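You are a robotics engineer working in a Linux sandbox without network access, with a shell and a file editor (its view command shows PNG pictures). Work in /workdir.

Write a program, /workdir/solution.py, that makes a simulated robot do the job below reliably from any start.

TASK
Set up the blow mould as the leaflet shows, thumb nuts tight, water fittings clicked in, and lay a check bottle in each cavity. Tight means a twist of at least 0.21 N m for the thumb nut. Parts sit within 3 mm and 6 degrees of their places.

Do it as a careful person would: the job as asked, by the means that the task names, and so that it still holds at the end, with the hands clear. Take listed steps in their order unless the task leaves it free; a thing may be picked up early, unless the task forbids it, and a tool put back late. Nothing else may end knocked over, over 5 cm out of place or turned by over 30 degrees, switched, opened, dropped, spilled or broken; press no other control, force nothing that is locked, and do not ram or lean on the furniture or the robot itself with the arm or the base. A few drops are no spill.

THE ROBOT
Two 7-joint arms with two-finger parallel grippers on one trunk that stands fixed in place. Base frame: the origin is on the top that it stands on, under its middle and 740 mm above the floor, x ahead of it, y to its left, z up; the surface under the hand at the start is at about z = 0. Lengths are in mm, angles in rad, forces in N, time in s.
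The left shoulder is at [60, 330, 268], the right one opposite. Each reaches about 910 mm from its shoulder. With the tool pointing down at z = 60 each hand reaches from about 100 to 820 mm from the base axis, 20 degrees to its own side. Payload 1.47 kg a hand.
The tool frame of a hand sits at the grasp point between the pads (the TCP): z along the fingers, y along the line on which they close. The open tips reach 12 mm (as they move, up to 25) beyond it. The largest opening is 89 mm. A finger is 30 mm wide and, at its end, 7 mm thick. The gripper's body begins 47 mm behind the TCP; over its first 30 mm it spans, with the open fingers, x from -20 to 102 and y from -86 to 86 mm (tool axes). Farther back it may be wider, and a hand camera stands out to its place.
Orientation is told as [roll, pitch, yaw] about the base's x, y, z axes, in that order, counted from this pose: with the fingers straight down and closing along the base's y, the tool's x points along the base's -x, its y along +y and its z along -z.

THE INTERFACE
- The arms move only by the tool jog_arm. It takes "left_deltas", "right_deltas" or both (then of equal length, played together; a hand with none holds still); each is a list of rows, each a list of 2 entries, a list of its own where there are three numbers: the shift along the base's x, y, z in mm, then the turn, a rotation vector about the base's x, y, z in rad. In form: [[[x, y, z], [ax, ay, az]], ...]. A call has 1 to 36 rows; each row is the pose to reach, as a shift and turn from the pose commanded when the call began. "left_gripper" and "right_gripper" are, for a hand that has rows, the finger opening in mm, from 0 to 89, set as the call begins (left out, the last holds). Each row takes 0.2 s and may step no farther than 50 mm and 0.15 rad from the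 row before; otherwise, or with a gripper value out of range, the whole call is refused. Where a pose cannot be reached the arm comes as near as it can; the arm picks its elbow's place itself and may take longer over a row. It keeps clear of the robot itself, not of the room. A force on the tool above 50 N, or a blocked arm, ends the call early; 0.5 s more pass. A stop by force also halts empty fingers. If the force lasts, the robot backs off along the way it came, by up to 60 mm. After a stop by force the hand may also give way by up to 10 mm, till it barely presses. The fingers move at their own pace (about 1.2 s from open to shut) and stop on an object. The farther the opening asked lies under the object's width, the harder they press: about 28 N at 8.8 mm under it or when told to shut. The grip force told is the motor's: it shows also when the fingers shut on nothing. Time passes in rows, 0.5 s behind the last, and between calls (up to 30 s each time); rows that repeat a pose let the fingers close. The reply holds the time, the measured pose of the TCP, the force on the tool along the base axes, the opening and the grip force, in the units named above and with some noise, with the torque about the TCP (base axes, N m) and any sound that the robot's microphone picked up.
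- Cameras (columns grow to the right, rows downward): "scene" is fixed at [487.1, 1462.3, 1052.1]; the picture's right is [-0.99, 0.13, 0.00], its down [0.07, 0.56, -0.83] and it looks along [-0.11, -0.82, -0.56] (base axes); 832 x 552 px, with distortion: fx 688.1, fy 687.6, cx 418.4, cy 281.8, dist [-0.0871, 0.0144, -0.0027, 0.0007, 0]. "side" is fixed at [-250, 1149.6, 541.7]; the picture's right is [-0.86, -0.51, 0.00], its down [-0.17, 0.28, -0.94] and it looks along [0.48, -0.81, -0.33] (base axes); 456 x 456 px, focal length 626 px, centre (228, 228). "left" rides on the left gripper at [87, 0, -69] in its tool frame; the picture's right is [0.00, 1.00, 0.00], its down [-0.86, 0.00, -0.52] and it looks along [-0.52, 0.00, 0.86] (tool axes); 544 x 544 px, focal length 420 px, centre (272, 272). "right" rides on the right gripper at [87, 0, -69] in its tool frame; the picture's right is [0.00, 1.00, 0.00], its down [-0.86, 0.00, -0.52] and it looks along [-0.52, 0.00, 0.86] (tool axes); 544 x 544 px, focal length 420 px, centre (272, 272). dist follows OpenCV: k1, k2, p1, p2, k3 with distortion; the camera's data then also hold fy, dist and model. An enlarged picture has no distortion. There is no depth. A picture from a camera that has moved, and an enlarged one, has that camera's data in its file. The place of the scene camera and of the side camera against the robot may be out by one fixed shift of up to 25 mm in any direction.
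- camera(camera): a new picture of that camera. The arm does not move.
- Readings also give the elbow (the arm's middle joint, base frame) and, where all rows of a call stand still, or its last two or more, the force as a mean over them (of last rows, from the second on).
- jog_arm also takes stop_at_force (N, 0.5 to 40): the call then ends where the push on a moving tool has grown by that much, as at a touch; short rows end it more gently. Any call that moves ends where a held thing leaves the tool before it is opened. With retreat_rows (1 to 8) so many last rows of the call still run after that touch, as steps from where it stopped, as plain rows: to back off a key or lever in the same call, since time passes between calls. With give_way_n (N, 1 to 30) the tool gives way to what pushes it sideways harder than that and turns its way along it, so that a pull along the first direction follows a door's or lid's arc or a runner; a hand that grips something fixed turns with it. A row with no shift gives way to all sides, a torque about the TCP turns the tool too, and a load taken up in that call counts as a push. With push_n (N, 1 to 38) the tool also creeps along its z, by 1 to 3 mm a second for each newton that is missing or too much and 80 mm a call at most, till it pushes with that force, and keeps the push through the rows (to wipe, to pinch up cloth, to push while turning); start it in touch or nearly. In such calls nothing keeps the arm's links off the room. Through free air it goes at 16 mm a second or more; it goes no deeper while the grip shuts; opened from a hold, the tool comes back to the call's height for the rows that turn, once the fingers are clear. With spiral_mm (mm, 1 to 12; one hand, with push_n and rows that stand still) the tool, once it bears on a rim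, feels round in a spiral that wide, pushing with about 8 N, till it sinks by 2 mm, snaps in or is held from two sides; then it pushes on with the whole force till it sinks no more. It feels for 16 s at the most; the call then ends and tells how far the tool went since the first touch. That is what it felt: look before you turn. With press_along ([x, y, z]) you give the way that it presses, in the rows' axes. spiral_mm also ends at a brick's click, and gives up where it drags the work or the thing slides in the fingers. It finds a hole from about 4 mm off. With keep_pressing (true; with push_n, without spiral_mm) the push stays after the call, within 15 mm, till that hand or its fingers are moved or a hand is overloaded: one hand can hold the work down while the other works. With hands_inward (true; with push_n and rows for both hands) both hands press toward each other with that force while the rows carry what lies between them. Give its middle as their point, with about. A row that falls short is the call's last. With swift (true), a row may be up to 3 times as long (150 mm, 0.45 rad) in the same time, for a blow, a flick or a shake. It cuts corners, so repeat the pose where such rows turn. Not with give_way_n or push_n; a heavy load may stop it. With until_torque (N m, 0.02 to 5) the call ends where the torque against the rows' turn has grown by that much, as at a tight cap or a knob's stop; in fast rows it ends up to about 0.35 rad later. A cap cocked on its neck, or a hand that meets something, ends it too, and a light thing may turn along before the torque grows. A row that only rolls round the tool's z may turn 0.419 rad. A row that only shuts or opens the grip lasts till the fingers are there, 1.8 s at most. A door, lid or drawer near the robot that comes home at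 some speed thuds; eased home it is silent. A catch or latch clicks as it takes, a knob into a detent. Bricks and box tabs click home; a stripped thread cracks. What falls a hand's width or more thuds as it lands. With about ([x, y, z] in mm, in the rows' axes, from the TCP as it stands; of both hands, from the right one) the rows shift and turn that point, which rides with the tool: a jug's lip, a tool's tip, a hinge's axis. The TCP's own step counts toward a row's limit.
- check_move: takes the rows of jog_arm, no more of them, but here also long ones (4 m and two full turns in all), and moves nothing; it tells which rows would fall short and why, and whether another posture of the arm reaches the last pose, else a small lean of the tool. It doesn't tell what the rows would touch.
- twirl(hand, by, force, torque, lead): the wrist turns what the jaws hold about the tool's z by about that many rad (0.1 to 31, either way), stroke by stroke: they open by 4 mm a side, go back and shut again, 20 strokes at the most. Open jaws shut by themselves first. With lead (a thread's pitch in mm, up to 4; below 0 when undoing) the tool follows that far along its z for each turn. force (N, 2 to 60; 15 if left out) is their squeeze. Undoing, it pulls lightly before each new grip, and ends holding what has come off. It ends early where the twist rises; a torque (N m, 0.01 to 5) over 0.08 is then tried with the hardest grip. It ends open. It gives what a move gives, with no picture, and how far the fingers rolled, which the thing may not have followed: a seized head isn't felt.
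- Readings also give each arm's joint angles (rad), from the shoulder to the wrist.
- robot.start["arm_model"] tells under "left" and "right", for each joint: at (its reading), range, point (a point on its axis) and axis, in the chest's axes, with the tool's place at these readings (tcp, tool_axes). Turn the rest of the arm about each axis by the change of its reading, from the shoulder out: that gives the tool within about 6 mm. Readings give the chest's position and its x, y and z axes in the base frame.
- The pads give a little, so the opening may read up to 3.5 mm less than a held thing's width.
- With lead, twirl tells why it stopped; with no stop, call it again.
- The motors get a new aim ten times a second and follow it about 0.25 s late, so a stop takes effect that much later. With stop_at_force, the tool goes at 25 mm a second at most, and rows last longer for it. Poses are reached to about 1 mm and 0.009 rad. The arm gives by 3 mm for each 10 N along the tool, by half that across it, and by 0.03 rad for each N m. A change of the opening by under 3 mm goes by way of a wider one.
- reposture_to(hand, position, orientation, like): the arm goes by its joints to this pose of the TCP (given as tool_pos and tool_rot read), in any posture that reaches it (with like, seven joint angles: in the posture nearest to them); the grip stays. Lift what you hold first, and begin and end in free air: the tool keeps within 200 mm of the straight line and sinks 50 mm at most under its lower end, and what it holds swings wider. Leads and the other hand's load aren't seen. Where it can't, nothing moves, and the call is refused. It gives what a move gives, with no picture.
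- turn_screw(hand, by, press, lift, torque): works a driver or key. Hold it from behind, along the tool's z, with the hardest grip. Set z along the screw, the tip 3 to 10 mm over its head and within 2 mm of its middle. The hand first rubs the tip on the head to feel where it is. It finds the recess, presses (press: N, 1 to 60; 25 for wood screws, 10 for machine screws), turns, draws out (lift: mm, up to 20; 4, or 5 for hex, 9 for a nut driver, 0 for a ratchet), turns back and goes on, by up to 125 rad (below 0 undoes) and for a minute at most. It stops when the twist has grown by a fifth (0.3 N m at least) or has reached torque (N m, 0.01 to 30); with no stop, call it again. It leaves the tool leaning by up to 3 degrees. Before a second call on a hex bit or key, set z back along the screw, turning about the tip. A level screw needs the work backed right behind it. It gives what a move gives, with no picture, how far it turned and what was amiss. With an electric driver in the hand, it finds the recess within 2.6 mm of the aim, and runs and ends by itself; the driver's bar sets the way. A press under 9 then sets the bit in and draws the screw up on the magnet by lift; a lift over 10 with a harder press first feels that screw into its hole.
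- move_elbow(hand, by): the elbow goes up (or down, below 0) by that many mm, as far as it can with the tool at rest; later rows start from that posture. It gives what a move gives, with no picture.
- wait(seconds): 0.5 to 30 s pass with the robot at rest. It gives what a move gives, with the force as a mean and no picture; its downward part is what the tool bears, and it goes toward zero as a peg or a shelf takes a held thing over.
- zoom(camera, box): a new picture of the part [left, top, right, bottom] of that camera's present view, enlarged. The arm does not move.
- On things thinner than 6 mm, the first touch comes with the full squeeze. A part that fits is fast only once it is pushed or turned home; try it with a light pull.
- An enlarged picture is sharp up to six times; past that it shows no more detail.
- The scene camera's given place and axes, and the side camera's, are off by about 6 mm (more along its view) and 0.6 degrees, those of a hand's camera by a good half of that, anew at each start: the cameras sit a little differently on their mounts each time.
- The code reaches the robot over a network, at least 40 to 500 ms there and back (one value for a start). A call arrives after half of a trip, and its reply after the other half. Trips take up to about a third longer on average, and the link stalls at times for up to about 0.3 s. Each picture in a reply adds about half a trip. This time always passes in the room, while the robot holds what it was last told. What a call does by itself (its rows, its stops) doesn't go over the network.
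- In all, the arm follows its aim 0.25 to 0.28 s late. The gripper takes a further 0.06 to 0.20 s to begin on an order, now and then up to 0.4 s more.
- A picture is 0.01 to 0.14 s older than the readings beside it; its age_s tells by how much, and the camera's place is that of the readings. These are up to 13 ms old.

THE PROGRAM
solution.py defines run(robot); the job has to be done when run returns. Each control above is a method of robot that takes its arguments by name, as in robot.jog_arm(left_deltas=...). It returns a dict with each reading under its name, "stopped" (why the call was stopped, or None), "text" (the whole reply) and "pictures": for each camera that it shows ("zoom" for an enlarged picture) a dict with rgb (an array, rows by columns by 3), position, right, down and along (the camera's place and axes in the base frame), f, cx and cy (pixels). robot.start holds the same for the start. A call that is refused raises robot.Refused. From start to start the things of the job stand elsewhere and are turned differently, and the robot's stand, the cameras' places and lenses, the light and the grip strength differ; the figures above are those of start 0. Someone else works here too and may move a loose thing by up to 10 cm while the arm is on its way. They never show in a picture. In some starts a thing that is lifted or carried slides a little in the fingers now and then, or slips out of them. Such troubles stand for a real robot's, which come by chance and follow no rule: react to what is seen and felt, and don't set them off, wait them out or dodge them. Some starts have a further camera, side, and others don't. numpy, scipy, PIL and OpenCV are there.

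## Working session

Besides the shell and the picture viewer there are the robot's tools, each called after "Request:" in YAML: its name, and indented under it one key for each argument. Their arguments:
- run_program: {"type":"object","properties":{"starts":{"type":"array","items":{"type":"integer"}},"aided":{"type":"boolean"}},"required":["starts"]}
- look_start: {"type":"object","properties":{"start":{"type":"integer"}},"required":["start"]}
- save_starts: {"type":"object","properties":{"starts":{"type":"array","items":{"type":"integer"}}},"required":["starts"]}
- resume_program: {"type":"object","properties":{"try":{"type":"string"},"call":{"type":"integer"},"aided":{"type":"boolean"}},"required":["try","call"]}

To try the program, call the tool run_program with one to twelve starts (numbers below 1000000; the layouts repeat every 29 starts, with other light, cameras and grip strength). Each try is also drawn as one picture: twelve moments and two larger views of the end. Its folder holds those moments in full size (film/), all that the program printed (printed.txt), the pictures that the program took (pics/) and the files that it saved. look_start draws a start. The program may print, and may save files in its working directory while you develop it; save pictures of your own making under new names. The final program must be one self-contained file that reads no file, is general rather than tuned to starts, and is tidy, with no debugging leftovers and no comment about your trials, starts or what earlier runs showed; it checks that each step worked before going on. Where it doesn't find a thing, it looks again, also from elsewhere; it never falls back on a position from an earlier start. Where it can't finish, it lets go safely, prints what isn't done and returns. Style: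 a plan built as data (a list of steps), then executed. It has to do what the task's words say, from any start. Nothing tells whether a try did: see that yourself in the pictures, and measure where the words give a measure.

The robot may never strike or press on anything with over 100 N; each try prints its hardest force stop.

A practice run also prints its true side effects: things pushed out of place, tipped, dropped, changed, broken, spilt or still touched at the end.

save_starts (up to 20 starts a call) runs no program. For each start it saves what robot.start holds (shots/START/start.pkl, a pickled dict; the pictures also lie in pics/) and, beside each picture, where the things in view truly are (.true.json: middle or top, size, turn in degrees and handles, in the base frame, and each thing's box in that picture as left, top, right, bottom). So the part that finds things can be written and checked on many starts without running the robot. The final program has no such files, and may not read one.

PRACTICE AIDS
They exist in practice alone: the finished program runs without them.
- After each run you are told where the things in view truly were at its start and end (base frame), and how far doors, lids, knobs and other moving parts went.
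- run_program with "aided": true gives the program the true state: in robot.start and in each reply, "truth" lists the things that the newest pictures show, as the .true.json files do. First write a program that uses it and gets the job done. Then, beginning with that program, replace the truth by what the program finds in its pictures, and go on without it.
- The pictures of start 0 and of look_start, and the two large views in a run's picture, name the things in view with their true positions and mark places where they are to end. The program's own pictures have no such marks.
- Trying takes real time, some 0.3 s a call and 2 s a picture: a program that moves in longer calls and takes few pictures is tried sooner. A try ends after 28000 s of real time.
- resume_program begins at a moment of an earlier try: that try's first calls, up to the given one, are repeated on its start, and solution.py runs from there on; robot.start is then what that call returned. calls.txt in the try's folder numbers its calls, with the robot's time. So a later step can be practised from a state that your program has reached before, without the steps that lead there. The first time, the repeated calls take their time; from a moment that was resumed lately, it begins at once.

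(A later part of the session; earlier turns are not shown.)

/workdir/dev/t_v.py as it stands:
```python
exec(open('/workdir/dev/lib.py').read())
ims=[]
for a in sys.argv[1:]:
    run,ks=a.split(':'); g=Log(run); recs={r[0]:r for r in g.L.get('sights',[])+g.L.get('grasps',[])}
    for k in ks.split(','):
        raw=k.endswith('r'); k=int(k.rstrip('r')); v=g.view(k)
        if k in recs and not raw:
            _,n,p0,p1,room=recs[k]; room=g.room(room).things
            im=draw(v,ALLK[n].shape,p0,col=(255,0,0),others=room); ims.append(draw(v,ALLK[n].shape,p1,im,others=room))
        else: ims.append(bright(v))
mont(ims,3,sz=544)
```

Request:
run_program:
  starts: [0,7,9,11,12,13,25,26]
  aided: true

```text
start 0: the program ran to its end; ended at 1951 s after 774 calls; force stops 0; side effects: none; picture: runs/029_start0/film.png
truly, at the start (base frame, mm): base insert middle [375.0, 320.0, 19.0], turned -179.0 degrees; base insert middle [265.0, 438.0, 19.0], turned 93.0 degrees; body insert middle [122.0, 65.0, 19.0], turned -82.0 degrees; body insert middle [127.0, 200.0, 19.0], turned -66.0 degrees; neck insert middle [235.0, 290.0, 19.0], turned 119.0 degrees; neck insert middle [474.0, 439.0, 19.0], turned 177.0 degrees; clamp bar middle [449.0, 101.0, 16.0], turned -87.0 degrees; guide pin middle [132.0, -72.0, 28.0], turned 15.0 degrees; guide bush middle [395.0, -116.0, 18.0], turned 48.0 degrees; check bottle middle [383.0, -221.0, 42.0], turned -90.0 degrees; clamp bar middle [513.0, 104.0, 16.0], turned -87.0 degrees; guide pin middle [424.0, -398.0, 28.0], turned 158.0 degrees; guide bush middle [467.0, -364.0, 18.0], turned -88.0 degrees; check bottle middle [383.0, -301.0, 42.0], turned -90.0 degrees; blue water fitting middle [467.0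, -73.0, 18.0], turned 152.0 degrees; thumb nut middle [133.0, -208.0, 7.0], turned -129.0 degrees
truly, at the end (base frame, mm): base insert middle [256.0, 118.0, 43.0], turned -90.0 degrees; base insert middle [256.0, -18.0, 43.0], turned -90.0 degrees; body insert middle [300.0, -18.0, 43.0], turned -90.0 degrees; body insert middle [300.0, 118.0, 43.0], turned 90.0 degrees; neck insert middle [350.0, 118.0, 43.0], turned -90.0 degrees; neck insert middle [350.0, -18.0, 43.0], turned -90.0 degrees; clamp bar middle [373.0, 51.0, 44.0], turned -90.0 degrees; guide pin middle [333.0, 178.0, 55.0], turned -46.0 degrees; guide bush middle [277.0, 178.0, 45.0], turned 152.0 degrees; check bottle middle [310.0, 119.0, 62.0], turned -89.0 degrees; clamp bar middle [236.0, 50.0, 44.0], turned -90.0 degrees; guide pin middle [277.0, -78.0, 55.0], turned 146.0 degrees; guide bush middle [333.0, -78.0, 45.0], turned -88.0 degrees; check bottle middle [309.0, -18.0, 62.0], turned -90.0 degrees; thumb nut middle [373.0, 50.0, 55.0], turned -169.0 degrees; blue water fitting middle [225.0, 178.0, 47.0], turned 152.0 degrees
#170 neck insert on the blue side: the neck insert slipped out of the fingers.
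#235 body insert on the blue side: the body insert was not gripped squarely.
#259 body insert on the blue side: reposture_to was refused: it found no way there; nothing moved.
#263 body insert on the blue side: reposture_to was refused: it found no way there; nothing moved.
#267 body insert on the blue side: reposture_to was refused: it found no way there; nothing moved.
#272 body insert on the blue side: reposture_to was refused: it found no way there; nothing moved.
#334 clamp bar on the far stud: the clamp bar slipped out of the fingers.
#443 thumb nut on the far stud: the thumb nut slipped out of the fingers.
                                                                                                                                                                                                                                                                                                                                                                                                                                                                                                                                                                                                                                                                                                                                                                                                                                                                                                                                                                                                                                                                                                                                                                                                                                                
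fitted 18 calls 769 views 178 real 2108 cpu 229 mem 355

start 7: the program ran to its end; ended at 2097 s after 867 calls; force stops 0; side effects: none; picture: runs/029_start7/film.png
truly, at the start (base frame, mm): base insert middle [130.0, -40.0, 19.0], turned -136.0 degrees; base insert middle [514.0, 267.0, 19.0], turned 30.0 degrees; body insert middle [53.0, 146.0, 19.0], turned -171.0 degrees; body insert middle [474.0, 176.0, 19.0], turned -52.0 degrees; neck insert middle [381.0, 96.0, 19.0], turned -148.0 degrees; neck insert middle [242.0, 180.0, 19.0], turned 179.0 degrees; clamp bar middle [450.0, -79.0, 16.0], turned -94.0 degrees; guide pin middle [456.0, -290.0, 28.0], turned 124.0 degrees; guide bush middle [504.0, -280.0, 18.0], turned -37.0 degrees; check bottle middle [383.0, -421.0, 42.0], turned -90.0 degrees; clamp bar middle [514.0, -84.0, 16.0], turned -94.0 degrees; guide pin middle [4.0, -411.0, 28.0], turned 167.0 degrees; guide bush middle [494.0, -380.0, 18.0], turned 161.0 degrees; check bottle middle [383.0, -501.0, 42.0], turned -90.0 degrees; thumb nut middle [249.0, -612.0, 7.0], turned 147.0 degrees; blue water fitting middle [246.0, -338.0, 14.0], turned 9.0 degrees
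truly, at the end (base frame, mm): base insert middle [256.0, -82.0, 43.0], turned -90.0 degrees; base insert middle [256.0, -218.0, 43.0], turned -90.0 degrees; body insert middle [301.0, -218.0, 43.0], turned 90.0 degrees; body insert middle [300.0, -82.0, 43.0], turned 90.0 degrees; neck insert middle [350.0, -82.0, 43.0], turned -90.0 degrees; neck insert middle [350.0, -218.0, 43.0], turned -90.0 degrees; clamp bar middle [373.0, -151.0, 44.0], turned -90.0 degrees; guide pin middle [333.0, -22.0, 55.0], turned 169.0 degrees; guide bush middle [277.0, -22.0, 45.0], turned 119.0 degrees; check bottle middle [310.0, -82.0, 61.0], turned -90.0 degrees; clamp bar middle [236.0, -150.0, 44.0], turned 90.0 degrees; guide pin middle [277.0, -278.0, 55.0], turned -163.0 degrees; guide bush middle [333.0, -278.0, 45.0], turned 116.0 degrees; check bottle middle [309.0, -218.0, 61.0], turned -91.0 degrees; thumb nut middle [237.0, -150.0, 55.0], turned 114.0 degrees; blue water fitting middle [224.0, -22.0, 47.0], turned -35.0 degrees
#337 thumb nut on the far stud: the thumb nut does not sit in the fingers as it should.
#443 thumb nut on the near stud: the thumb nut does not take the thread.
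#647 guide pin on the red side: the hand met something on its way to the guide pin.
#657 guide pin on the red side: the hand does not get at the guide pin.
#667 guide pin on the red side: the hand does not get at the guide pin.
#676 guide pin on the red side: the hand does not get at the guide pin.
#690 guide pin on the red side: the hand does not get at the guide pin.
#746 check bottle on the blue side: the check bottle is not found in its place.
#776 check bottle on the blue side: the check bottle is not found in its place.
                                                                                                                                                                                                                                                                                                                                                                                                                                                                                                                                                                                                                                                                                                                                                                                                                                                                                                                                                                                                                                                                                                                                                                                                                                                
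fitted 18 calls 867 views 179 real 2303 cpu 203 mem 358

start 9: the program ran to its end; ended at 1546 s after 656 calls; force stops 0; side effects: none; picture: runs/029_start9/film.png
truly, at the start (base frame, mm): base insert middle [267.0, 301.0, 19.0], turned -64.0 degrees; base insert middle [478.0, 151.0, 19.0], turned 127.0 degrees; body insert middle [561.0, 251.0, 19.0], turned 14.0 degrees; body insert middle [399.0, 317.0, 19.0], turned 103.0 degrees; neck insert middle [336.0, 188.0, 19.0], turned -150.0 degrees; neck insert middle [132.0, 202.0, 19.0], turned -43.0 degrees; clamp bar middle [449.0, -10.0, 16.0], turned -93.0 degrees; guide pin middle [345.0, -505.0, 28.0], turned -156.0 degrees; guide bush middle [508.0, -290.0, 18.0], turned 28.0 degrees; check bottle middle [356.0, -304.0, 42.0], turned -87.0 degrees; clamp bar middle [513.0, -13.0, 16.0], turned -93.0 degrees; guide pin middle [107.0, 16.0, 28.0], turned 93.0 degrees; guide bush middle [494.0, -177.0, 18.0], turned 78.0 degrees; check bottle middle [361.0, -384.0, 42.0], turned -87.0 degrees; thumb nut middle [445.0, -230.0, 7.0], turned 66.0 degrees; blue water fitting middle [150.0, -51.0, 18.0], turned -105.0 degrees
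truly, at the end (base frame, mm): base insert middle [256.0, -118.0, 43.0], turned -90.0 degrees; base insert middle [256.0, 18.0, 43.0], turned -90.0 degrees; body insert middle [301.0, -118.0, 43.0], turned -90.0 degrees; body insert middle [301.0, 18.0, 43.0], turned 90.0 degrees; neck insert middle [350.0, 18.0, 43.0], turned -90.0 degrees; neck insert middle [350.0, -118.0, 43.0], turned -90.0 degrees; clamp bar middle [373.0, -50.0, 44.0], turned -90.0 degrees; guide pin middle [277.0, -178.0, 55.0], turned -126.0 degrees; guide bush middle [333.0, -178.0, 45.0], turned 73.0 degrees; check bottle middle [310.0, 18.0, 62.0], turned -90.0 degrees; clamp bar middle [238.0, -49.0, 44.0], turned -90.0 degrees; guide pin middle [333.0, 78.0, 55.0], turned -57.0 degrees; guide bush middle [277.0, 78.0, 45.0], turned 108.0 degrees; check bottle middle [311.0, -117.0, 62.0], turned -90.0 degrees; thumb nut middle [373.0, -50.0, 55.0], turned 101.0 degrees; blue water fitting middle [225.0, 78.0, 47.0], turned -163.0 degrees
#405 blue water fitting on the blue side: the hand met something on its way to the blue water fitting.
                                                                                                                                                                                                                                                                                                                                                                                                                                                                                                                                                                                                                                                                                                                                                                                                                                                                                                                                                                                                                                                                                                                                                                                                                                                
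fitted 18 calls 656 views 151 real 1722 cpu 138 mem 337

start 11: the program ran to its end; ended at 2138 s after 862 calls; force stops 0; side effects: none; picture: runs/029_start11/film.png
truly, at the start (base frame, mm): base insert middle [328.0, 110.0, 19.0], turned 86.0 degrees; base insert middle [142.0, -69.0, 19.0], turned -48.0 degrees; body insert middle [123.0, 213.0, 19.0], turned -34.0 degrees; body insert middle [243.0, 264.0, 19.0], turned -141.0 degrees; neck insert middle [453.0, 230.0, 19.0], turned -177.0 degrees; neck insert middle [96.0, 112.0, 19.0], turned -115.0 degrees; clamp bar middle [453.0, -90.0, 16.0], turned -90.0 degrees; guide pin middle [126.0, -140.0, 28.0], turned -142.0 degrees; guide bush middle [413.0, -308.0, 18.0], turned -78.0 degrees; check bottle middle [408.0, -425.0, 42.0], turned -90.0 degrees; clamp bar middle [517.0, -90.0, 16.0], turned -90.0 degrees; guide pin middle [177.0, -326.0, 28.0], turned 18.0 degrees; guide bush middle [476.0, -238.0, 18.0], turned -161.0 degrees; check bottle middle [408.0, -505.0, 42.0], turned -90.0 degrees; thumb nut middle [242.0, -619.0, 7.0], turned -77.0 degrees; blue water fitting middle [355.0, -339.0, 9.0], turned -179.0 degrees
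truly, at the end (base frame, mm): base insert middle [256.0, -218.0, 43.0], turned -90.0 degrees; base insert middle [256.0, -82.0, 43.0], turned -90.0 degrees; body insert middle [301.0, -82.0, 43.0], turned -91.0 degrees; body insert middle [301.0, -218.0, 43.0], turned 90.0 degrees; neck insert middle [350.0, -218.0, 43.0], turned -90.0 degrees; neck insert middle [350.0, -82.0, 43.0], turned -90.0 degrees; clamp bar middle [372.0, -149.0, 44.0], turned -90.0 degrees; guide pin middle [333.0, -22.0, 55.0], turned 88.0 degrees; guide bush middle [333.0, -278.0, 45.0], turned -63.0 degrees; check bottle middle [311.0, -82.0, 62.0], turned -90.0 degrees; clamp bar middle [238.0, -149.0, 44.0], turned -90.0 degrees; guide pin middle [277.0, -278.0, 55.0], turned -147.0 degrees; guide bush middle [277.0, -22.0, 45.0], turned -160.0 degrees; check bottle middle [310.0, -218.0, 61.0], turned -90.0 degrees; thumb nut middle [237.0, -150.0, 55.0], turned 148.0 degrees; blue water fitting middle [225.0, -22.0, 48.0], turned -35.0 degrees
#172 neck insert on the blue side: the neck insert was not gripped squarely.
#221 neck insert on the blue side: the neck insert is not found in its place.
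#252 neck insert on the blue side: the neck insert is not found in its place.
#282 neck insert on the blue side: the neck insert is not found in its place.
#314 neck insert on the blue side: the neck insert is not found in its place.
#345 neck insert on the blue side: the neck insert is not found in its place.
#467 clamp bar on the far stud: the clamp bar is not found in its place.
#481 clamp bar on the far stud: the clamp bar was not gripped squarely.
                                                                                                                                                                                                                                                                                                                                                                                                                                                                                                                                                                                                                                                                                                                                                                                                                                                                                                                                                                                                                                                                                                                                                                                                                                                
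fitted 18 calls 862 views 199 real 2336 cpu 206 mem 369

start 12: the program ran to its end; ended at 1695 s after 689 calls; force stops 0; side effects: none; picture: runs/029_start12/film.png
truly, at the start (base frame, mm): base insert middle [138.0, -177.0, 19.0], turned 34.0 degrees; base insert middle [112.0, 227.0, 19.0], turned 82.0 degrees; body insert middle [138.0, 142.0, 19.0], turned -146.0 degrees; body insert middle [264.0, 289.0, 19.0], turned 102.0 degrees; neck insert middle [458.0, 279.0, 19.0], turned -21.0 degrees; neck insert middle [276.0, 139.0, 19.0], turned -167.0 degrees; clamp bar middle [460.0, -69.0, 16.0], turned -90.0 degrees; guide pin middle [289.0, -608.0, 28.0], turned -109.0 degrees; guide bush middle [501.0, -357.0, 18.0], turned 52.0 degrees; check bottle middle [373.0, -424.0, 42.0], turned -90.0 degrees; clamp bar middle [524.0, -68.0, 16.0], turned -90.0 degrees; guide pin middle [145.0, -495.0, 28.0], turned 149.0 degrees; guide bush middle [505.0, -444.0, 18.0], turned 125.0 degrees; check bottle middle [373.0, -504.0, 42.0], turned -90.0 degrees; thumb nut middle [525.0, -292.0, 7.0], turned 172.0 degrees; blue water fitting middle [132.0, -612.0, 18.0], turned -15.0 degrees
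truly, at the end (base frame, mm): base insert middle [256.0, -82.0, 43.0], turned -90.0 degrees; base insert middle [257.0, -218.0, 43.0], turned -89.0 degrees; body insert middle [300.0, -82.0, 43.0], turned 90.0 degrees; body insert middle [301.0, -218.0, 43.0], turned -90.0 degrees; neck insert middle [350.0, -218.0, 43.0], turned -90.0 degrees; neck insert middle [350.0, -82.0, 43.0], turned -90.0 degrees; clamp bar middle [373.0, -151.0, 44.0], turned -90.0 degrees; guide pin middle [277.0, -278.0, 55.0], turned -138.0 degrees; guide bush middle [277.0, -22.0, 45.0], turned 94.0 degrees; check bottle middle [310.0, -82.0, 62.0], turned -90.0 degrees; clamp bar middle [238.0, -149.0, 44.0], turned -89.0 degrees; guide pin middle [333.0, -22.0, 55.0], turned -81.0 degrees; guide bush middle [333.0, -278.0, 45.0], turned -101.0 degrees; check bottle middle [311.0, -217.0, 62.0], turned -90.0 degrees; thumb nut middle [237.0, -150.0, 55.0], turned -20.0 degrees; blue water fitting middle [225.0, -22.0, 47.0], turned -178.0 degrees
#195 neck insert on the red side: the neck insert is not where it was.
#341 thumb nut on the far stud: the hand does not get at the thumb nut.
#629 check bottle on the red side: the check bottle is not found in its place.
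#634 check bottle on the red side: no hand gets hold of the check bottle.
#639 check bottle on the red side: no hand gets hold of the check bottle.
#644 check bottle on the red side: no hand gets hold of the check bottle.
#649 check bottle on the red side: no hand gets hold of the check bottle.
                                                                                                                                                                                                                                                                                                                                                                                                                                                                                                                                                                                                                                                                                                                                                                                                                                                                                                                                                                                                                                                                                                                                                                                                                                                
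fitted 18 calls 689 views 156 real 2196 cpu 446 mem 341

start 13: the program ran to its end; ended at 2149 s after 740 calls; force stops 0; side effects: none; picture: runs/029_start13/film.png
truly, at the start (base frame, mm): base insert middle [268.0, 398.0, 19.0], turned 108.0 degrees; base insert middle [302.0, 558.0, 19.0], turned -140.0 degrees; body insert middle [177.0, 374.0, 19.0], turned 30.0 degrees; body insert middle [211.0, 494.0, 19.0], turned 131.0 degrees; neck insert middle [462.0, 376.0, 19.0], turned -148.0 degrees; neck insert middle [438.0, 556.0, 19.0], turned 155.0 degrees; clamp bar middle [445.0, 211.0, 16.0], turned -90.0 degrees; guide pin middle [140.0, -291.0, 28.0], turned 179.0 degrees; guide bush middle [128.0, -195.0, 18.0], turned -100.0 degrees; check bottle middle [389.0, -125.0, 42.0], turned -95.0 degrees; clamp bar middle [509.0, 211.0, 16.0], turned -90.0 degrees; guide pin middle [511.0, 14.0, 28.0], turned 92.0 degrees; guide bush middle [196.0, -289.0, 10.0], turned -5.0 degrees; check bottle middle [382.0, -205.0, 42.0], turned -95.0 degrees; thumb nut middle [452.0, 52.0, 7.0], turned 165.0 degrees; blue water fitting middle [564.0, -157.0, 18.0], turned -12.0 degrees
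truly, at the end (base frame, mm): base insert middle [256.0, 218.0, 43.0], turned -90.0 degrees; base insert middle [256.0, 82.0, 43.0], turned -90.0 degrees; body insert middle [300.0, 218.0, 43.0], turned -89.0 degrees; body insert middle [300.0, 82.0, 43.0], turned -90.0 degrees; neck insert middle [349.0, 218.0, 43.0], turned -89.0 degrees; neck insert middle [349.0, 82.0, 43.0], turned -90.0 degrees; clamp bar middle [372.0, 150.0, 44.0], turned -90.0 degrees; guide pin middle [277.0, 22.0, 55.0], turned 12.0 degrees; guide bush middle [277.0, 278.0, 45.0], turned 132.0 degrees; check bottle middle [320.0, -32.0, 27.0], turned 93.0 degrees; clamp bar middle [237.0, 150.0, 44.0], turned -90.0 degrees; guide pin middle [333.0, 278.0, 55.0], turned 95.0 degrees; guide bush middle [333.0, 22.0, 45.0], turned 134.0 degrees; check bottle middle [382.0, -205.0, 42.0], turned -95.0 degrees; thumb nut middle [373.0, 150.0, 55.0], turned 130.0 degrees; blue water fitting middle [225.0, 277.0, 47.0], turned -14.0 degrees
#385 thumb nut on the near stud: the thumb nut slipped out of the fingers.
#553 guide bush on the red side: reposture_to was refused: it found no way there; nothing moved.
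#651 check bottle on the blue side: the check bottle slipped out of the fingers.
#675 check bottle on the blue side: no hand gets hold of the check bottle.
#687 check bottle on the blue side: no hand gets hold of the check bottle.
#691 check bottle on the blue side: no hand gets hold of the check bottle.
#695 check bottle on the blue side: no hand gets hold of the check bottle.
#699 check bottle on the blue side: no hand gets hold of the check bottle.
#705 check bottle on the blue side: no hand gets hold of the check bottle.
#709 check bottle on the blue side: no hand gets hold of the check bottle.
#715 check bottle on the blue side: no hand gets hold of the check bottle.
#721 check bottle on the blue side: no hand gets hold of the check bottle.
#727 check bottle on the blue side: no hand gets hold of the check bottle.
#733 check bottle on the blue side: no hand gets hold of the check bottle.
#739 Stopped: gave up on the check bottle on the blue side.
#739 Not done: check bottle on the blue side.
#739 Not done: check bottle on the red side.
                                                                                                                                                                                                                                                                                                                                                                                                                                                                                                                                                                                                                                                                                                                                                                                                                                                                                                                                                                                                                                                                                                                                                                                                                                                
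fitted 16 calls 739 views 180 real 2857 cpu 819 mem 361

start 25: the program ran to its end; ended at 1643 s after 677 calls; force stops 0; side effects: none; picture: runs/029_start25/film.png
truly, at the start (base frame, mm): base insert middle [128.0, 229.0, 19.0], turned -76.0 degrees; base insert middle [455.0, 352.0, 19.0], turned -10.0 degrees; body insert middle [144.0, 73.0, 19.0], turned 148.0 degrees; body insert middle [277.0, 189.0, 19.0], turned 50.0 degrees; neck insert middle [328.0, 302.0, 19.0], turned 41.0 degrees; neck insert middle [403.0, 205.0, 19.0], turned 121.0 degrees; clamp bar middle [453.0, 10.0, 16.0], turned -90.0 degrees; guide pin middle [242.0, -546.0, 28.0], turned 116.0 degrees; guide bush middle [248.0, -504.0, 18.0], turned 115.0 degrees; check bottle middle [383.0, -321.0, 42.0], turned -90.0 degrees; clamp bar middle [517.0, 10.0, 16.0], turned -90.0 degrees; guide pin middle [487.0, -127.0, 28.0], turned 100.0 degrees; guide bush middle [441.0, -506.0, 18.0], turned -103.0 degrees; check bottle middle [383.0, -401.0, 42.0], turned -90.0 degrees; thumb nut middle [175.0, -149.0, 7.0], turned -26.0 degrees; blue water fitting middle [161.0, -366.0, 9.0], turned -100.0 degrees
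truly, at the end (base frame, mm): base insert middle [256.0, 18.0, 43.0], turned -90.0 degrees; base insert middle [256.0, -118.0, 43.0], turned -90.0 degrees; body insert middle [300.0, 18.0, 43.0], turned 90.0 degrees; body insert middle [301.0, -118.0, 43.0], turned -90.0 degrees; neck insert middle [350.0, -118.0, 43.0], turned -90.0 degrees; neck insert middle [350.0, 18.0, 43.0], turned -90.0 degrees; clamp bar middle [372.0, -49.0, 44.0], turned -90.0 degrees; guide pin middle [277.0, -178.0, 55.0], turned 176.0 degrees; guide bush middle [277.0, 78.0, 45.0], turned -89.0 degrees; check bottle middle [310.0, 18.0, 62.0], turned -90.0 degrees; clamp bar middle [236.0, -49.0, 44.0], turned -89.0 degrees; guide pin middle [333.0, 78.0, 55.0], turned 130.0 degrees; guide bush middle [333.0, -178.0, 45.0], turned -164.0 degrees; check bottle middle [310.0, -118.0, 61.0], turned -90.0 degrees; thumb nut middle [237.0, -50.0, 55.0], turned -21.0 degrees; blue water fitting middle [225.0, 78.0, 47.0], turned -75.0 degrees
                                                                                                                                                                                                                                                                                                                                                                                                                                                                                                                                                                                                                                                                                                                                                                                                                                                                                                                                                                                                                                                                                                                                                                                                                                                
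fitted 18 calls 677 views 158 real 1752 cpu 165 mem 341

start 26: the program ran to its end; ended at 2136 s after 982 calls; force stops 0; side effects: none; picture: runs/029_start26/film.png
truly, at the start (base frame, mm): base insert middle [133.0, 207.0, 19.0], turned -50.0 degrees; base insert middle [359.0, 333.0, 19.0], turned 38.0 degrees; body insert middle [338.0, 185.0, 19.0], turned -27.0 degrees; body insert middle [589.0, 270.0, 19.0], turned 157.0 degrees; neck insert middle [439.0, 196.0, 19.0], turned 123.0 degrees; neck insert middle [107.0, 4.0, 19.0], turned -88.0 degrees; clamp bar middle [455.0, -4.0, 16.0], turned -90.0 degrees; guide pin middle [526.0, -144.0, 28.0], turned 77.0 degrees; guide bush middle [95.0, -131.0, 18.0], turned 110.0 degrees; check bottle middle [383.0, -321.0, 42.0], turned -90.0 degrees; clamp bar middle [519.0, -4.0, 16.0], turned -90.0 degrees; guide pin middle [344.0, -550.0, 28.0], turned -179.0 degrees; guide bush middle [123.0, -233.0, 18.0], turned 107.0 degrees; check bottle middle [383.0, -401.0, 42.0], turned -90.0 degrees; thumb nut middle [158.0, -409.0, 7.0], turned 53.0 degrees; blue water fitting middle [55.0, -419.0, 18.0], turned 163.0 degrees
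truly, at the end (base frame, mm): base insert middle [256.0, 18.0, 43.0], turned -91.0 degrees; base insert middle [257.0, -118.0, 43.0], turned -90.0 degrees; body insert middle [300.0, 18.0, 43.0], turned -90.0 degrees; body insert middle [301.0, -118.0, 43.0], turned 90.0 degrees; neck insert middle [349.0, 18.0, 43.0], turned -89.0 degrees; neck insert middle [349.0, -118.0, 43.0], turned -90.0 degrees; clamp bar middle [372.0, -51.0, 44.0], turned -90.0 degrees; guide pin middle [333.0, 78.0, 55.0], turned 123.0 degrees; guide bush middle [277.0, 78.0, 45.0], turned 165.0 degrees; check bottle middle [309.0, 18.0, 62.0], turned -90.0 degrees; clamp bar middle [237.0, -49.0, 44.0], turned -89.0 degrees; guide pin middle [277.0, -178.0, 55.0], turned -28.0 degrees; guide bush middle [333.0, -178.0, 45.0], turned 93.0 degrees; check bottle middle [310.0, -119.0, 62.0], turned -90.0 degrees; thumb nut middle [237.0, -50.0, 55.0], turned 164.0 degrees; blue water fitting middle [225.0, 78.0, 47.0], turned 46.0 degrees
#124 base insert on the blue side: reposture_to was refused: it found no way there; nothing moved.
#233 body insert on the blue side: the body insert was not gripped squarely.
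#555 guide bush on the blue side: reposture_to was refused: it found no way there; nothing moved.
#581 guide bush on the blue side: reposture_to was refused: it found no way there; nothing moved.
#718 check bottle on the blue side: the check bottle is not found in its place.
#772 check bottle on the red side: the check bottle is not found in its place.
#801 check bottle on the red side: the check bottle is not found in its place.
#830 check bottle on the red side: the check bottle is not found in its place.
#858 check bottle on the red side: the check bottle is not found in its place.
#887 check bottle on the red side: the check bottle is not found in its place.
#915 check bottle on the red side: the check bottle is not found in its place.
                                                                                                                                                                                                                                                                                                                                                                                                                                                                                                                                                                                                                                                                                                                                                                                                                                                                                                                                                                                                                                                                                                                                                                                                                                                
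fitted 18 calls 979 views 192 real 2341 cpu 225 mem 362
```

```bash
cd /workdir; cp -r dev/src dev/src_029; awk '/== STEP check bottle on the blue/,0' runs/029_start26/verbose.txt | cut -c1-230 | head -120
```

```text
== STEP check bottle on the blue side call 693 real 1795
 move check bottle [ 381. -321.   41.] right c2.0(1.3 0.0 0.7) tilt 0->0 open 14 tip [-4.  0. 35.] end [267.  17.  69.] 7s
   #694 repos r    -> [ 373.6 -320.8  117.8] F [-0.2  0.3 -0.1] gap 88.8 
   #695 jog_a r [0. 0. 0.] 1 {'right_gripper': 60.7} -> [ 373.6 -320.8  117.7] F [-0.5  0.4 -0.1] gap 60.7 right_mean force: [-0.18, 0.0, 0.07]
  sight v153 check bottle shift [ 1.15 -0.44  0.  ] turn 0.006 merit 0.86
   #698 jog_a r [  1.1  -1.6 -41. ] 9 {'stop_at_force': 4.0} -> [ 374.  -321.8   75.7] F [-0.3  0.1 -0.1] gap 60.7 
   #699 jog_a r [ 0.5 -0.3  0.4] 1  -> [ 374.2 -321.8   76.1] F [-0.2  0.2 -0.2] gap 60.7 
   #700 jog_a r [  0.   0. -16.] 7 {'stop_at_force': 4.0} -> [ 375.9 -322.1   60.7] F [-0.1 -0.5 -0.4] gap 60.7 
   #701 jog_a r [0. 0. 0.] 1 {'right_gripper': 0.0} -> [ 375.8 -322.    60.7] F [1.3 0.  0.1] gap 46.7 right_mean force: [-0.12, 0.01, 0.16]
   #702 jog_a r [ 0.   0.  57.1] 12 {'stop_at_force': 15} -> [ 375.3 -323.3  118.6] F [-0.1 -0.2  0.7] gap 46.7 
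   #703 repos r    -> [301.2  17.3 117.2] F [-0.4  0.   0.2] gap 46.7 
  grasp v154 check bottle slide [0.35 0.21 0.32] turn [-0. -1.  1.] agree 0.69 true slide [ 1.7  -0.86 -1.18] tilt 90
  mould v155 vs own [ 0.23 -0.05  0.  ] vs mean [ 0.48 -0.31  0.  ] yaw -3.1 agree 0.74
   #706 jog_a r [ 4.  -1.2 -8.6] 3 {'stop_at_force': 2.5} -> [305.4  16.2 107.9] F [-0.3 -0.2  0.4] gap 46.7 
   #707 jog_a r [ 0.3 -0.2  0.5] 1  -> [305.3  16.3 109. ] F [ 0.5 -0.1  0.1] gap 46.7 
   #708 jog_a r [  0.    0.  -12.1] 9 {'stop_at_force': 2.5} -> [306.2  16.   96.5] F [0.5 0.5 0.2] gap 46.7 
   #709 jog_a r [-8.  0.  0.] 10 {'stop_at_force': 2.5} -> [301.8  15.5  97.2] F [0.9 0.7 0.3] gap 46.7 stopped in row 8 (right hand): touch
   #710 jog_a r [ 1.3 -0.3  0.1] 1  -> [303.1  15.4  96.3] F [0.4 0.1 0. ] gap 46.7 
   #711 jog_a r [  0.   0. -10.] 7 {'stop_at_force': 2.5} -> [303.3  15.3  89.4] F [ 0.3 -0.4  1.4] gap 46.7 stopped in row 7 (right hand): touch
   #712 jog_a r [0. 0. 0.] 1 {'right_gripper': 56.7} -> [303.4  15.3  89.4] F [ 0.1  0.1 -0.3] gap 56.2 right_mean force: [-0.1, 0.11, -0.06]
   #713 jog_a r [-0.   0.   7.3] 2 {'stop_at_force': 15} -> [303.2  14.9  97.1] F [-0.7 -0.9  0. ] gap 56.2 
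   #714 repos r    -> [298.9  17.5 154.6] F [-0.3  0.8 -0.6] gap 56.2 
   #715 jog_a r [0. 0. 0.] 1 {'right_gripper': 0.0} -> [299.1  17.5 154.3] F [0.3 0.7 0.2] gap 0.0 right_mean force: [0.12, -0.18, -0.15]
   #716 jog_a r [  0.   0. -30.] 8 {'stop_at_force': 2.5} -> [299.6  16.8 123.8] F [-0.5  0.2 -0.2] gap 0.0 
   #717 jog_a r [  0.   0. -21.] 21 {'stop_at_force': 2.5} -> [298.4  17.5 114.9] F [-0.5 -0.5  0.7] gap 0.0 stopped in row 12 (right hand): touch
   #718 jog_a r [ 0.   0.  39.5] 4  -> [297.7  16.6 154.5] F [-0.5  0.2  0.5] gap 0.0 
  feel True excess 5.5
check bottle on the blue side: the check bottle is not found in its place.
   #719 repos r    -> [299.1  17.  154.2] F [ 0.5 -0.6  0.9] gap 0.0 
   #720 jog_a r [0. 0. 0.] 1 {'right_gripper': 0.0} -> [298.9  17.  154.2] F [ 0.1 -0.1  0.5] gap 0.0 right_mean force: [-0.06, -0.06, 0.11]
   #721 jog_a r [  0.   0. -30.] 8 {'stop_at_force': 2.5} -> [298.7  17.2 123.9] F [-0.4  0.3  0.7] gap 0.0 
   #722 jog_a r [  0.   0. -21.] 21 {'stop_at_force': 2.5} -> [298.7  17.7 114.9] F [-0.8  0.4 -0.9] gap 0.0 stopped in row 12 (right hand): touch
   #723 jog_a r [ 0.   0.  39.5] 4  -> [298.8  16.7 153.8] F [-0.1 -0.5 -0.6] gap 0.0 
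  feel True excess 5.5
 move check bottle [309.  17.  67.] right c3.1(1.3 1.2 0.7) tilt 0->0 open 14 tip [-4.  0. 35.] end [267.  17.  69.] 3s
   #724 repos r    -> [301.8  16.7 117.2] F [0.3 0.4 0.7] gap 0.0 
   #725 jog_a r [0. 0. 0.] 1 {'right_gripper': 60.7} -> [302.   16.5 117.3] F [-0.4 -0.3  0.2] gap 60.8 right_mean force: [0.03, 0.04, 0.13]
  sight v156 check bottle shift [ 3.09 -0.63  0.  ] turn 0.013 merit 0.65
   #728 jog_a r [  3.1  -1.9 -14.7] 4 {'stop_at_force': 4.0} -> [305.2  15.  102.8] F [ 0.3  0.1 -0.7] gap 60.8 
   #729 jog_a r [  0.  -0. -16.] 7 {'stop_at_force': 4.0} -> [304.8  15.6  87. ] F [ 0.1  0.  -0.1] gap 60.8 
   #730 jog_a r [0. 0. 0.] 1 {'right_gripper': 0.0} -> [304.7  16.1  87.9] F [-1.6  2.9  1.7] gap 47.1 right_mean force: [-0.46, 1.32, 1.17]
   #731 jog_a r [ 0.   0.  30.8] 7 {'stop_at_force': 15} -> [305.4  14.7 117.9] F [ 0.5 -0.4 -0.2] gap 46.8 
   #732 repos r    -> [301.6  17.3 116.7] F [-0.6 -0.4 -0.4] gap 46.8 
  grasp v157 check bottle slide [-2.74  0.03  5.61] turn [-0. -4.  2.] agree 0.62 true slide [-2.43 -0.49  1.12] tilt 83
  mould v158 vs own [-0.11 -0.08 -0.  ] vs mean [ 0.15 -0.34 -0.  ] yaw -0.4 agree 0.79
   #735 jog_a r [ 5.3 -1.5 -2.3] 2 {'stop_at_force': 2.5} -> [307.5  15.5 114.5] F [ 0.4  0.6 -0.6] gap 46.8 
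   #736 jog_a r [-0.2  0.1  0.3] 1  -> [307.4  16.1 115. ] F [ 0.1 -0.2  0.4] gap 46.8 
   #737 jog_a r [  0.    0.  -11.7] 8 {'stop_at_force': 2.5} -> [306.8  16.4 103.6] F [-0.9 -1.   0.4] gap 46.8 
   #738 jog_a r [-8.  0.  0.] 10 {'stop_at_force': 2.5} -> [302.1  15.7 103.6] F [1.7 0.5 0.3] gap 46.8 stopped in row 9 (right hand): touch
   #739 jog_a r [ 1.3 -0.1  0.1] 1  -> [303.2  15.8 103.4] F [ 0.4 -0.1 -1.2] gap 46.8 
   #740 jog_a r [  0.    0.  -10.7] 8 {'stop_at_force': 2.5} -> [303.8  15.5  92.9] F [0.9 0.5 0.2] gap 46.8 
   #741 jog_a r [0. 0. 0.] 1 {'right_gripper': 56.7} -> [303.8  15.5  92.9] F [0.6 0.4 0.3] gap 56.2 right_mean force: [-0.03, 0.0, -0.04]
   #742 jog_a r [ 0.  -0.   3.9] 1 {'stop_at_force': 15} -> [303.7  15.6  97.3] F [ 0.1 -0.2  0.7] gap 56.2 
   #743 repos r    -> [298.2  17.1 154. ] F [ 0.  -0.2 -0.4] gap 56.2 
   #744 jog_a r [0. 0. 0.] 1 {'right_gripper': 0.0} -> [298.6  17.3 154.3] F [ 0.5 -0.3  0.3] gap 0.0 right_mean force: [0.01, -0.13, 0.0]
   #745 jog_a r [  0.   0. -30.] 8 {'stop_at_force': 2.5} -> [299.1  17.4 123.6] F [ 0.6  0.2 -0.1] gap 0.0 
   #746 jog_a r [  0.   0. -21.] 21 {'stop_at_force': 2.5} -> [298.1  17.6 109.2] F [-0.3  0.   1.2] gap 0.0 stopped in row 17 (right hand): touch
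   #747 jog_a r [ 0.   0.  45.2] 5  -> [298.4  17.  154.7] F [0.  0.5 0.3] gap 0.0 
  feel True excess -0.2
== STEP check bottle on the red side call 747 real 1904
 move check bottle [ 382. -401.   41.] right c2.5(1.3 0.1 1.1) tilt 0->0 open 14 tip [-4.  0. 35.] end [ 267. -119.   69.] 10s
   #748 repos r    -> [ 374.3 -401.   117.4] F [-0.3  0.2  0.3] gap 0.0 
   #749 jog_a r [0. 0. 0.] 1 {'right_gripper': 60.7} -> [ 374.2 -401.2  117.2] F [0.4 0.8 0.7] gap 60.0 right_mean force: [0.09, -0.01, 0.01]
  sight v159 check bottle shift [ 0.53 -0.15  0.  ] turn 0.000 merit 0.86
   #752 jog_a r [  0.5  -1.3 -41. ] 9 {'stop_at_force': 4.0} -> [ 375.5 -402.1   75.9] F [-0.3  1.4  0.5] gap 60.6 
   #753 jog_a r [-0.3 -0.1  0.2] 1  -> [ 374.3 -402.1   75.7] F [-0.1  1.6  0.5] gap 60.6 
   #754 jog_a r [  0.   0. -16.] 7 {'stop_at_force': 4.0} -> [ 374.5 -402.3   60.4] F [-0.1 -0.5 -0.8] gap 60.1 
   #755 jog_a r [0. 0. 0.] 1 {'right_gripper': 0.0} -> [ 374.5 -402.1   60.6] F [0.  1.  0.3] gap 47.0 right_mean force: [-0.22, -0.06, 0.18]
   #756 jog_a r [ 0.   0.  57.1] 12 {'stop_at_force': 15} -> [ 374.8 -402.   117.3] F [ 0.7 -0.5  0.7] gap 47.0 
   #757 repos r    -> [ 301.  -118.4  117. ] F [ 0.1  0.6 -0.4] gap 47.0 
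  grasp v160 check bottle slide [-0.24  0.09 -0.22] turn [-0. 15. -0.] agree 0.70 true slide [ 1.86 -0.17 -1.05] tilt 90
  mould v161 vs own [ 0.03  0.23 -0.  ] vs mean [ 0.23 -0.02 -0.  ] yaw -0.1 agree 0.69
   #760 jog_a r [ 3.3 -1.1 -9. ] 3 {'stop_at_force': 2.5} -> [ 304.5 -119.6  107.5] F [ 0.9  0.2 -0.9] gap 47.0 
   #761 jog_a r [ 0.4 -0.1  0.4] 1  -> [ 305.5 -119.3  108.7] F [-0.4 -0.5 -0.1] gap 47.0 
   #762 jog_a r [  0.    0.  -12.2] 9 {'stop_at_force': 2.5} -> [ 305.9 -120.6   96.6] F [-1.2 -0.2  0.4] gap 47.0 
   #763 jog_a r [-8.  0.  0.] 10 {'stop_at_force': 2.5} -> [ 301.9 -119.2   96.9] F [-0.1 -0.7  1.1] gap 47.0 stopped in row 7 (right hand): touch
   #764 jog_a r [1.3 0.6 0.5] 1  -> [ 303.9 -119.4   96.6] F [ 0.5 -0.5  0.3] gap 47.0 
   #765 jog_a r [  0.    0.  -10.7] 8 {'stop_at_force': 2.5} -> [ 303.7 -118.5   93.9] F [-0.6  1.2  0.5] gap 47.0 stopped in row 5 (right hand): touch
   #766 jog_a r [0. 0. 0.] 1 {'right_gripper': 56.7} -> [ 303.7 -118.5   93.8] F [0.8 0.  0.5] gap 56.2 right_mean force: [-0.27, -0.18, 0.34]
   #767 jog_a r [0.  0.  3.1] 1 {'stop_at_force': 15} -> [ 304.  -118.6   97.1] F [ 0.   0.3 -0.9] gap 56.2 
   #768 repos r    -> [ 298.8 -118.1  154.8] F [ 0.7  0.4 -0.8] gap 56.2 
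   #769 jog_a r [0. 0. 0.] 1 {'right_gripper': 0.0} -> [ 298.7 -118.8  154.4] F [-0.1  0.   0.2] gap 0.0 right_mean force: [0.11, -0.21, 0.21]
   #770 jog_a r [  0.   0. -30.] 8 {'stop_at_force': 2.5} -> [ 298.3 -119.3  123.4] F [-0.6  0.1  0.6] gap 0.0 
   #771 jog_a r [  0.   0. -21.] 21 {'stop_at_force': 2.5} -> [ 299.1 -118.4  116.5] F [-0.3  0.6 -0.4] gap 0.0 stopped in row 10 (right hand): touch
   #772 jog_a r [ 0.   0.  37.9] 4  -> [ 298.1 -118.9  154.7] F [-0.2  0.8  0.5] gap 0.0 
  feel True excess 7.1
check bottle on the red side: the check bottle is not found in its place.
   #773 repos r    -> [ 299.1 -118.7  154.1] F [ 0.1 -0.5  0.1] gap 0.0 
   #774 jog_a r [0. 0. 0.] 1 {'right_gripper': 0.0} -> [ 299.  -118.7  154.1] F [-0.2 -1.1  0.5] gap 0.0 right_mean force: [0.11, -0.23, 0.0]
   #775 jog_a r [  0.   0. -30.] 8 {'stop_at_force': 2.5} -> [ 298.7 -119.   123.9] F [ 0.4  0.2 -0.3] gap 0.0 
   #776 jog_a r [  0.   0. -21.] 21 {'stop_at_force': 2.5} -> [ 298.7 -118.2  116.5] F [-1.4 -0.1  0.2] gap 0.0 stopped in row 10 (right hand): touch
   #777 jog_a r [ 0.   0.  37.9] 4  -> [ 298.4 -117.9  153.2] F [ 0.2  0.4 -0.2] gap 0.0 
  feel True excess 7.1
 move check bottle [ 309. -119.   69.] right c3.2(1.3 0.9 1.1) tilt 0->0 open 14 tip [-4.  0. 35.] end [ 267. -119.   69.] 3s
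   #778 repos r    -> [ 301.7 -119.   117.2] F [0.6 0.5 1.2] gap 0.0 
   #779 jog_a r [0. 0. 0.] 1 {'right_gripper': 60.7} -> [ 301.6 -119.1  117.4] F [-0.4 -0.5  0.4] gap 60.3 right_mean force: [-0.28, -0.19, 0.39]
  sight v162 check bottle shift [ 4.5  -2.25  0.  ] turn 0.008 merit 0.59
   #782 jog_a r [  4.5  -3.5 -13.1] 3 {'stop_at_force': 4.0} -> [ 305.4 -122.   103.8] F [ 0.3 -0.2 -0.1] gap 60.3 
   #783 jog_a r [ 0.7 -0.2  0.2] 1  -> [ 306.5 -122.1  103.8] F [ 0.2 -0.4  0. ] gap 60.3 
   #784 jog_a r [  0.   0. -16.] 7 {'stop_at_force': 4.0} -> [ 306.8 -122.7   88.4] F [-0.1 -0.2  0.3] gap 60.3 
   #785 jog_a r [0. 0. 0.] 1 {'right_gripper': 0.0} -> [ 306.9 -120.    89.9] F [-1.   6.2  2.6] gap 46.9 right_mean force: [-0.49, 4.42, 1.54]
   #786 jog_a r [ 0.   0.  29.4] 6 {'stop_at_force': 15} -> [ 306.9 -122.5  117.9] F [ 0.2 -0.2 -0.8] gap 46.4 
   #787 repos r    -> [ 301.5 -118.7  117.4] F [ 0.2 -0.1 -0.2] gap 46.4 
  grasp v163 check bottle slide [-2.6  -0.32  8.44] turn [-0. 10. -0.] agree 0.67 true slide [-1.38 -0.33 -0.43] tilt 76
  mould v164 vs own [-0.04  0.08  0.  ] vs mean [ 0.16 -0.18  0.  ] yaw -2.0 agree 0.76
   #790 jog_a r [ 6.4 -1.6  1. ] 2 {'stop_at_force': 2.5} -> [ 308.  -120.7  117.7] F [ 0.9  0.  -0.5] gap 46.4 
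   #791 jog_a r [0.1 0.3 0.3] 1  -> [ 307.8 -119.7  118.9] F [ 0.4 -0.3 -0.8] gap 46.4 
   #792 jog_a r [  0.    0.  -12.2] 9 {'stop_at_force': 2.5} -> [ 308.1 -119.7  106.1] F [ 0.1 -0.5 -0.9] gap 46.4 
   #793 jog_a r [-8.  0.  0.] 10 {'stop_at_force': 2.5} -> [ 301.  -119.8  106.2] F [0.7 0.1 0.2] gap 46.4 
   #794 jog_a r [ 1.9  0.2 -0.2] 1  -> [ 301.7 -119.8  105. ] F [-0.8 -0.2  0.1] gap 46.4 
   #795 jog_a r [ 0.   0.  -9.2] 7 {'stop_at_force': 2.5} -> [ 302.6 -118.8  100.3] F [ 1.4  0.  -0.4] gap 46.4 stopped in row 6 (right hand): touch
   #796 jog_a r [0. 0. 0.] 1 {'right_gripper': 56.7} -> [ 301.6 -119.1  101.2] F [ 0.6  0.3 -0.5] gap 56.0 right_mean force: [0.13, -0.04, -0.07]
   #797 repos r    -> [ 298.4 -118.8  154.3] F [ 0.6  0.5 -0.3] gap 56.0 
   #798 jog_a r [0. 0. 0.] 1 {'right_gripper': 0.0} -> [ 298.4 -118.7  154.2] F [ 0.4 -0.1 -0.1] gap 0.0 right_mean force: [0.12, 0.1, -0.09]
   #799 jog_a r [  0.   0. -30.] 8 {'stop_at_force': 2.5} -> [ 298.9 -118.2  124. ] F [ 0.1  0.5 -0.5] gap 0.0 
   #800 jog_a r [  0.   0. -21.] 21 {'stop_at_force': 2.5} -> [ 298.8 -118.3  116.5] F [0.4 0.5 0.1] gap 0.0 stopped in row 11 (right hand): touch
   #801 jog_a r [ 0.   0.  37.9] 4  -> [ 298.2 -119.5  154. ] F [-0.6 -0.1  0.2] gap 0.0 
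  feel True excess 7.1
check bottle on the red side: the check bottle is not found in its place.
   #802 repos r    -> [ 299.2 -119.   154.3] F [ 0.2 -0.9  0.6] gap 0.0 
```

```bash
cd /workdir; for s in 26 7 12 13; do echo == $s; grep -E "measure v[0-9]+ (base|neck|body)|feel " runs/029_start$s/verbose.txt | cut -c1-150; done; awk '/== STEP neck insert on the blue/,/== STEP neck insert on the red/' runs/029_start26/verbose.txt | cut -c1-200
```

```text
== 26
  measure v54 base insert off [-0.16  0.69 -0.79] turn 0.014 merit 0.88 true off [ 0.93  1.05 -0.6 ] tilt 0
  measure v59 base insert off [ 0.04  0.07 -0.75] turn 0.016 merit 0.81 true off [ 1.42  0.38 -0.6 ] tilt 0
  measure v64 neck insert off [ 0.42 -0.27 -0.31] turn 0.012 merit 0.79 true off [ 1.45  0.56 -0.6 ] tilt 0
  measure v69 neck insert off [-0.61 -0.05 -0.92] turn 0.013 merit 0.81 true off [ 0.42  0.36 -0.6 ] tilt 0
  measure v83 body insert off [ 0.65  0.02 -1.06] turn 0.013 merit 0.82 true off [ 1.7   0.57 -0.6 ] tilt 0
  measure v88 body insert off [-0.88 -0.06 -0.06] turn 0.008 merit 0.89 true off [ 0.67  0.37 -0.6 ] tilt 0
  feel True excess 5.5
  feel True excess 5.5
  feel True excess -0.2
  feel True excess 7.1
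  feel True excess 7.1
  feel True excess 7.1
  feel True excess 7.0
  feel True excess 6.5
  feel True excess 6.8
  feel True excess 6.7
  feel True excess 7.0
  feel True excess 6.9
  feel True excess 7.0
  feel True excess 6.6
  feel True excess 6.7
  feel True excess -0.1
  feel True excess 0.0
  feel True excess 0.1
== 7
  measure v51 base insert off [ 0.57  0.26 -0.09] turn 0.022 merit 0.79 true off [-0.04  0.02 -0.6 ] tilt 0
  measure v56 base insert off [-0.37  0.43 -1.02] turn 0.013 merit 0.84 true off [-0.95  0.88 -0.6 ] tilt 0
  measure v61 neck insert off [-0.03  0.37 -0.74] turn 0.012 merit 0.83 true off [-0.87  1.02 -0.6 ] tilt 0
  measure v66 neck insert off [-0.06 -0.2   0.13] turn 0.017 merit 0.77 true off [-0.9  -0.08 -0.6 ] tilt 0
  measure v71 body insert off [-0.93  0.14 -0.07] turn 0.017 merit 0.88 true off [-1.79  0.07 -0.6 ] tilt 0
  measure v76 body insert off [ 0.25 -0.6  -0.62] turn 0.008 merit 0.87 true off [-0.7   0.85 -0.6 ] tilt 0
  feel True excess 6.9
  feel True excess 6.9
  feel True excess 7.1
  feel True excess 7.1
  feel True excess -0.6
  feel True excess -0.8
  feel True excess -0.4
  feel True excess -0.6
== 12
  measure v51 base insert off [ 0.02  0.08 -1.09] turn 0.006 merit 0.85 true off [ 1.28  0.46 -0.6 ] tilt 0
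  measure v56 base insert off [-0.43  0.43 -0.96] turn 0.015 merit 0.87 true off [ 1.24  0.26 -0.6 ] tilt 0
  measure v61 neck insert off [-0.3   0.6  -1.21] turn 0.010 merit 0.85 true off [ 1.28  0.44 -0.6 ] tilt 0
  measure v74 neck insert off [ 0.08  0.77 -0.83] turn 0.010 merit 0.83 true off [ 1.24  0.24 -0.6 ] tilt 0
  measure v79 body insert off [-0.45  0.77  0.29] turn 0.017 merit 0.86 true off [ 0.59  1.16 -0.6 ] tilt 0
  measure v84 body insert off [0.44 0.85 0.11] turn 0.004 merit 0.86 true off [ 1.47  0.96 -0.6 ] tilt 0
  feel True excess -0.1
  feel True excess 4.4
  feel True excess 3.8
  feel True excess 3.6
  feel True excess 3.6
  feel True excess 2.8
  feel True excess -0.3
  feel True excess -0.4
  feel True excess -0.3
== 13
  measure v51 base insert off [-0.37 -0.18 -0.43] turn 0.010 merit 0.84 true off [ 1.28  1.   -0.6 ] tilt 0
  measure v56 base insert off [-0.08  0.05 -0.05] turn 0.009 merit 0.80 true off [ 1.22  0.8  -0.6 ] tilt 0
  measure v61 neck insert off [-0.09  0.44 -0.24] turn 0.020 merit 0.74 true off [ 1.28  0.95 -0.6 ] tilt 0
  measure v66 neck insert off [-0.08  0.69 -0.64] turn 0.012 merit 0.79 true off [ 1.22  0.75 -0.6 ] tilt 0
  measure v75 body insert off [-0.12 -0.09  0.03] turn 0.009 merit 0.89 true off [ 1.53  0.97 -0.6 ] tilt 0
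  measure v80 body insert off [ 0.51  0.23 -1.48] turn 0.003 merit 0.75 true off [ 0.47  0.77 -0.6 ] tilt 0
  feel False excess 35.9
  feel False excess -34.2
== STEP neck insert on the blue side call 178 real 390
 move neck insert [438. 196.  19.] left c1.2(0.9 0.1 0.2) tilt 0->0 open 14 tip [-8.  0. 21.] end [349.  17.  25.] 1s
   #179 repos l    -> [445.  200.6 117.5] F [-0.6  0.1  0. ] gap 88.9 
   #180 jog_a l [0. 0. 0.] 1 {'left_gripper': 69.9} -> [445.5 200.1 118. ] F [-0.4  0.7  0.6] gap 69.7 left_mean force: [0.07, -0.26, 0.21]
  sight v60 neck insert shift [-0.8   0.51  0.  ] turn 0.003 merit 0.83
   #183 jog_a l [ -0.6   0.2 -59. ] 12 {'stop_at_force': 4.0} -> [444.9 201.2  59.2] F [ 0.5 -0.2 -0.2] gap 69.7 
   #184 jog_a l [-0.2 -0.6 -0.3] 1  -> [444.7 199.6  59.5] F [ 0.2 -1.   0.4] gap 69.7 
   #185 jog_a l [ -0.   0. -16.] 7 {'stop_at_force': 4.0} -> [444.  200.   42.4] F [-0.2 -0.4  0.8] gap 69.7 
   #186 jog_a l [0. 0. 0.] 1 {'left_gripper': 0.0} -> [444.5 199.9  42.5] F [ 0.1 -0.5  0.8] gap 56.1 left_mean force: [-0.24, 0.31, -0.05]
   #187 jog_a l [ 0.  -0.  75.1] 16 {'stop_at_force': 15} -> [443.8 199.7 117.4] F [ 0.3  1.  -5.1] gap 56.1 
   #188 repos l    -> [340.8  17.3 117.6] F [-0.1 -0.8 -4.2] gap 56.1 
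  grasp v61 neck insert slide [ 1.54 -0.07  1.56] turn [-0. 23.  0.] agree 0.73 true slide [1.61 1.06 0.3 ] tilt 0
  mould v62 vs own [-0.06  0.01  0.  ] vs mean [-0.32  0.28  0.  ] yaw 0.4 agree 0.84
   #191 jog_a l [ -3.2   0.8 -30.7] 8 {'stop_at_force': 4.0} -> [338.4  18.6  86.9] F [ 0.2  0.1 -4.4] gap 56.1 
   #192 jog_a l [-0.5 -0.4  0. ] 1  -> [337.7  18.   86.9] F [ 0.5 -0.4 -4.9] gap 56.1 
   #193 jog_a l [  0.    0.  -16.6] 12 {'stop_at_force': 4.0} -> [337.   18.4  69.6] F [ 0.8 -1.3 -5.1] gap 56.1 
   #194 jog_a l [ 6.7 -0.   0. ] 7 {'stop_at_force': 7} -> [343.   17.8  70.8] F [-2.4 -0.8 -6. ] gap 56.1 
   #195 jog_a l [ 0.   0.  -2.9] 2 {'stop_at_force': 5} -> [342.8  18.3  68. ] F [-0.2  0.3 -4.2] gap 56.1 stopped in row 2 (left hand): touch
   #196 jog_a l [0. 0. 0.] 1 {'left_gripper': 65.9} -> [344.   17.2  68. ] F [ 0.4  0.3 -0.4] gap 65.9 left_mean force: [-0.72, 0.11, -0.92]
   #197 jog_a l [-0.   0.  26.9] 6 {'stop_at_force': 15} -> [343.7  17.4  95.7] F [ 0.1  0.2 -1.2] gap 65.9 
   #199 repos l    -> [358.2 -18.4 180.5] F [0.1 0.4 0.4] gap 65.9 
   #200 jog_a l [0. 0. 0.] 1 {'left_gripper': 89.0} -> [358.3 -18.5 179.4] F [-0.2  0.2 -0.3] gap 88.7 left_mean force: [0.07, 0.11, 0.06]
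  measure v64 neck insert off [ 0.42 -0.27 -0.31] turn 0.012 merit 0.79 true off [ 1.45  0.56 -0.6 ] tilt 0
== STEP neck insert on the red side call 201 real 443
```

```bash
cd /workdir; python3 dev/t_v.py 029_start26:156r,162r,161r,155r,154,160
```

```text
(no output)
```

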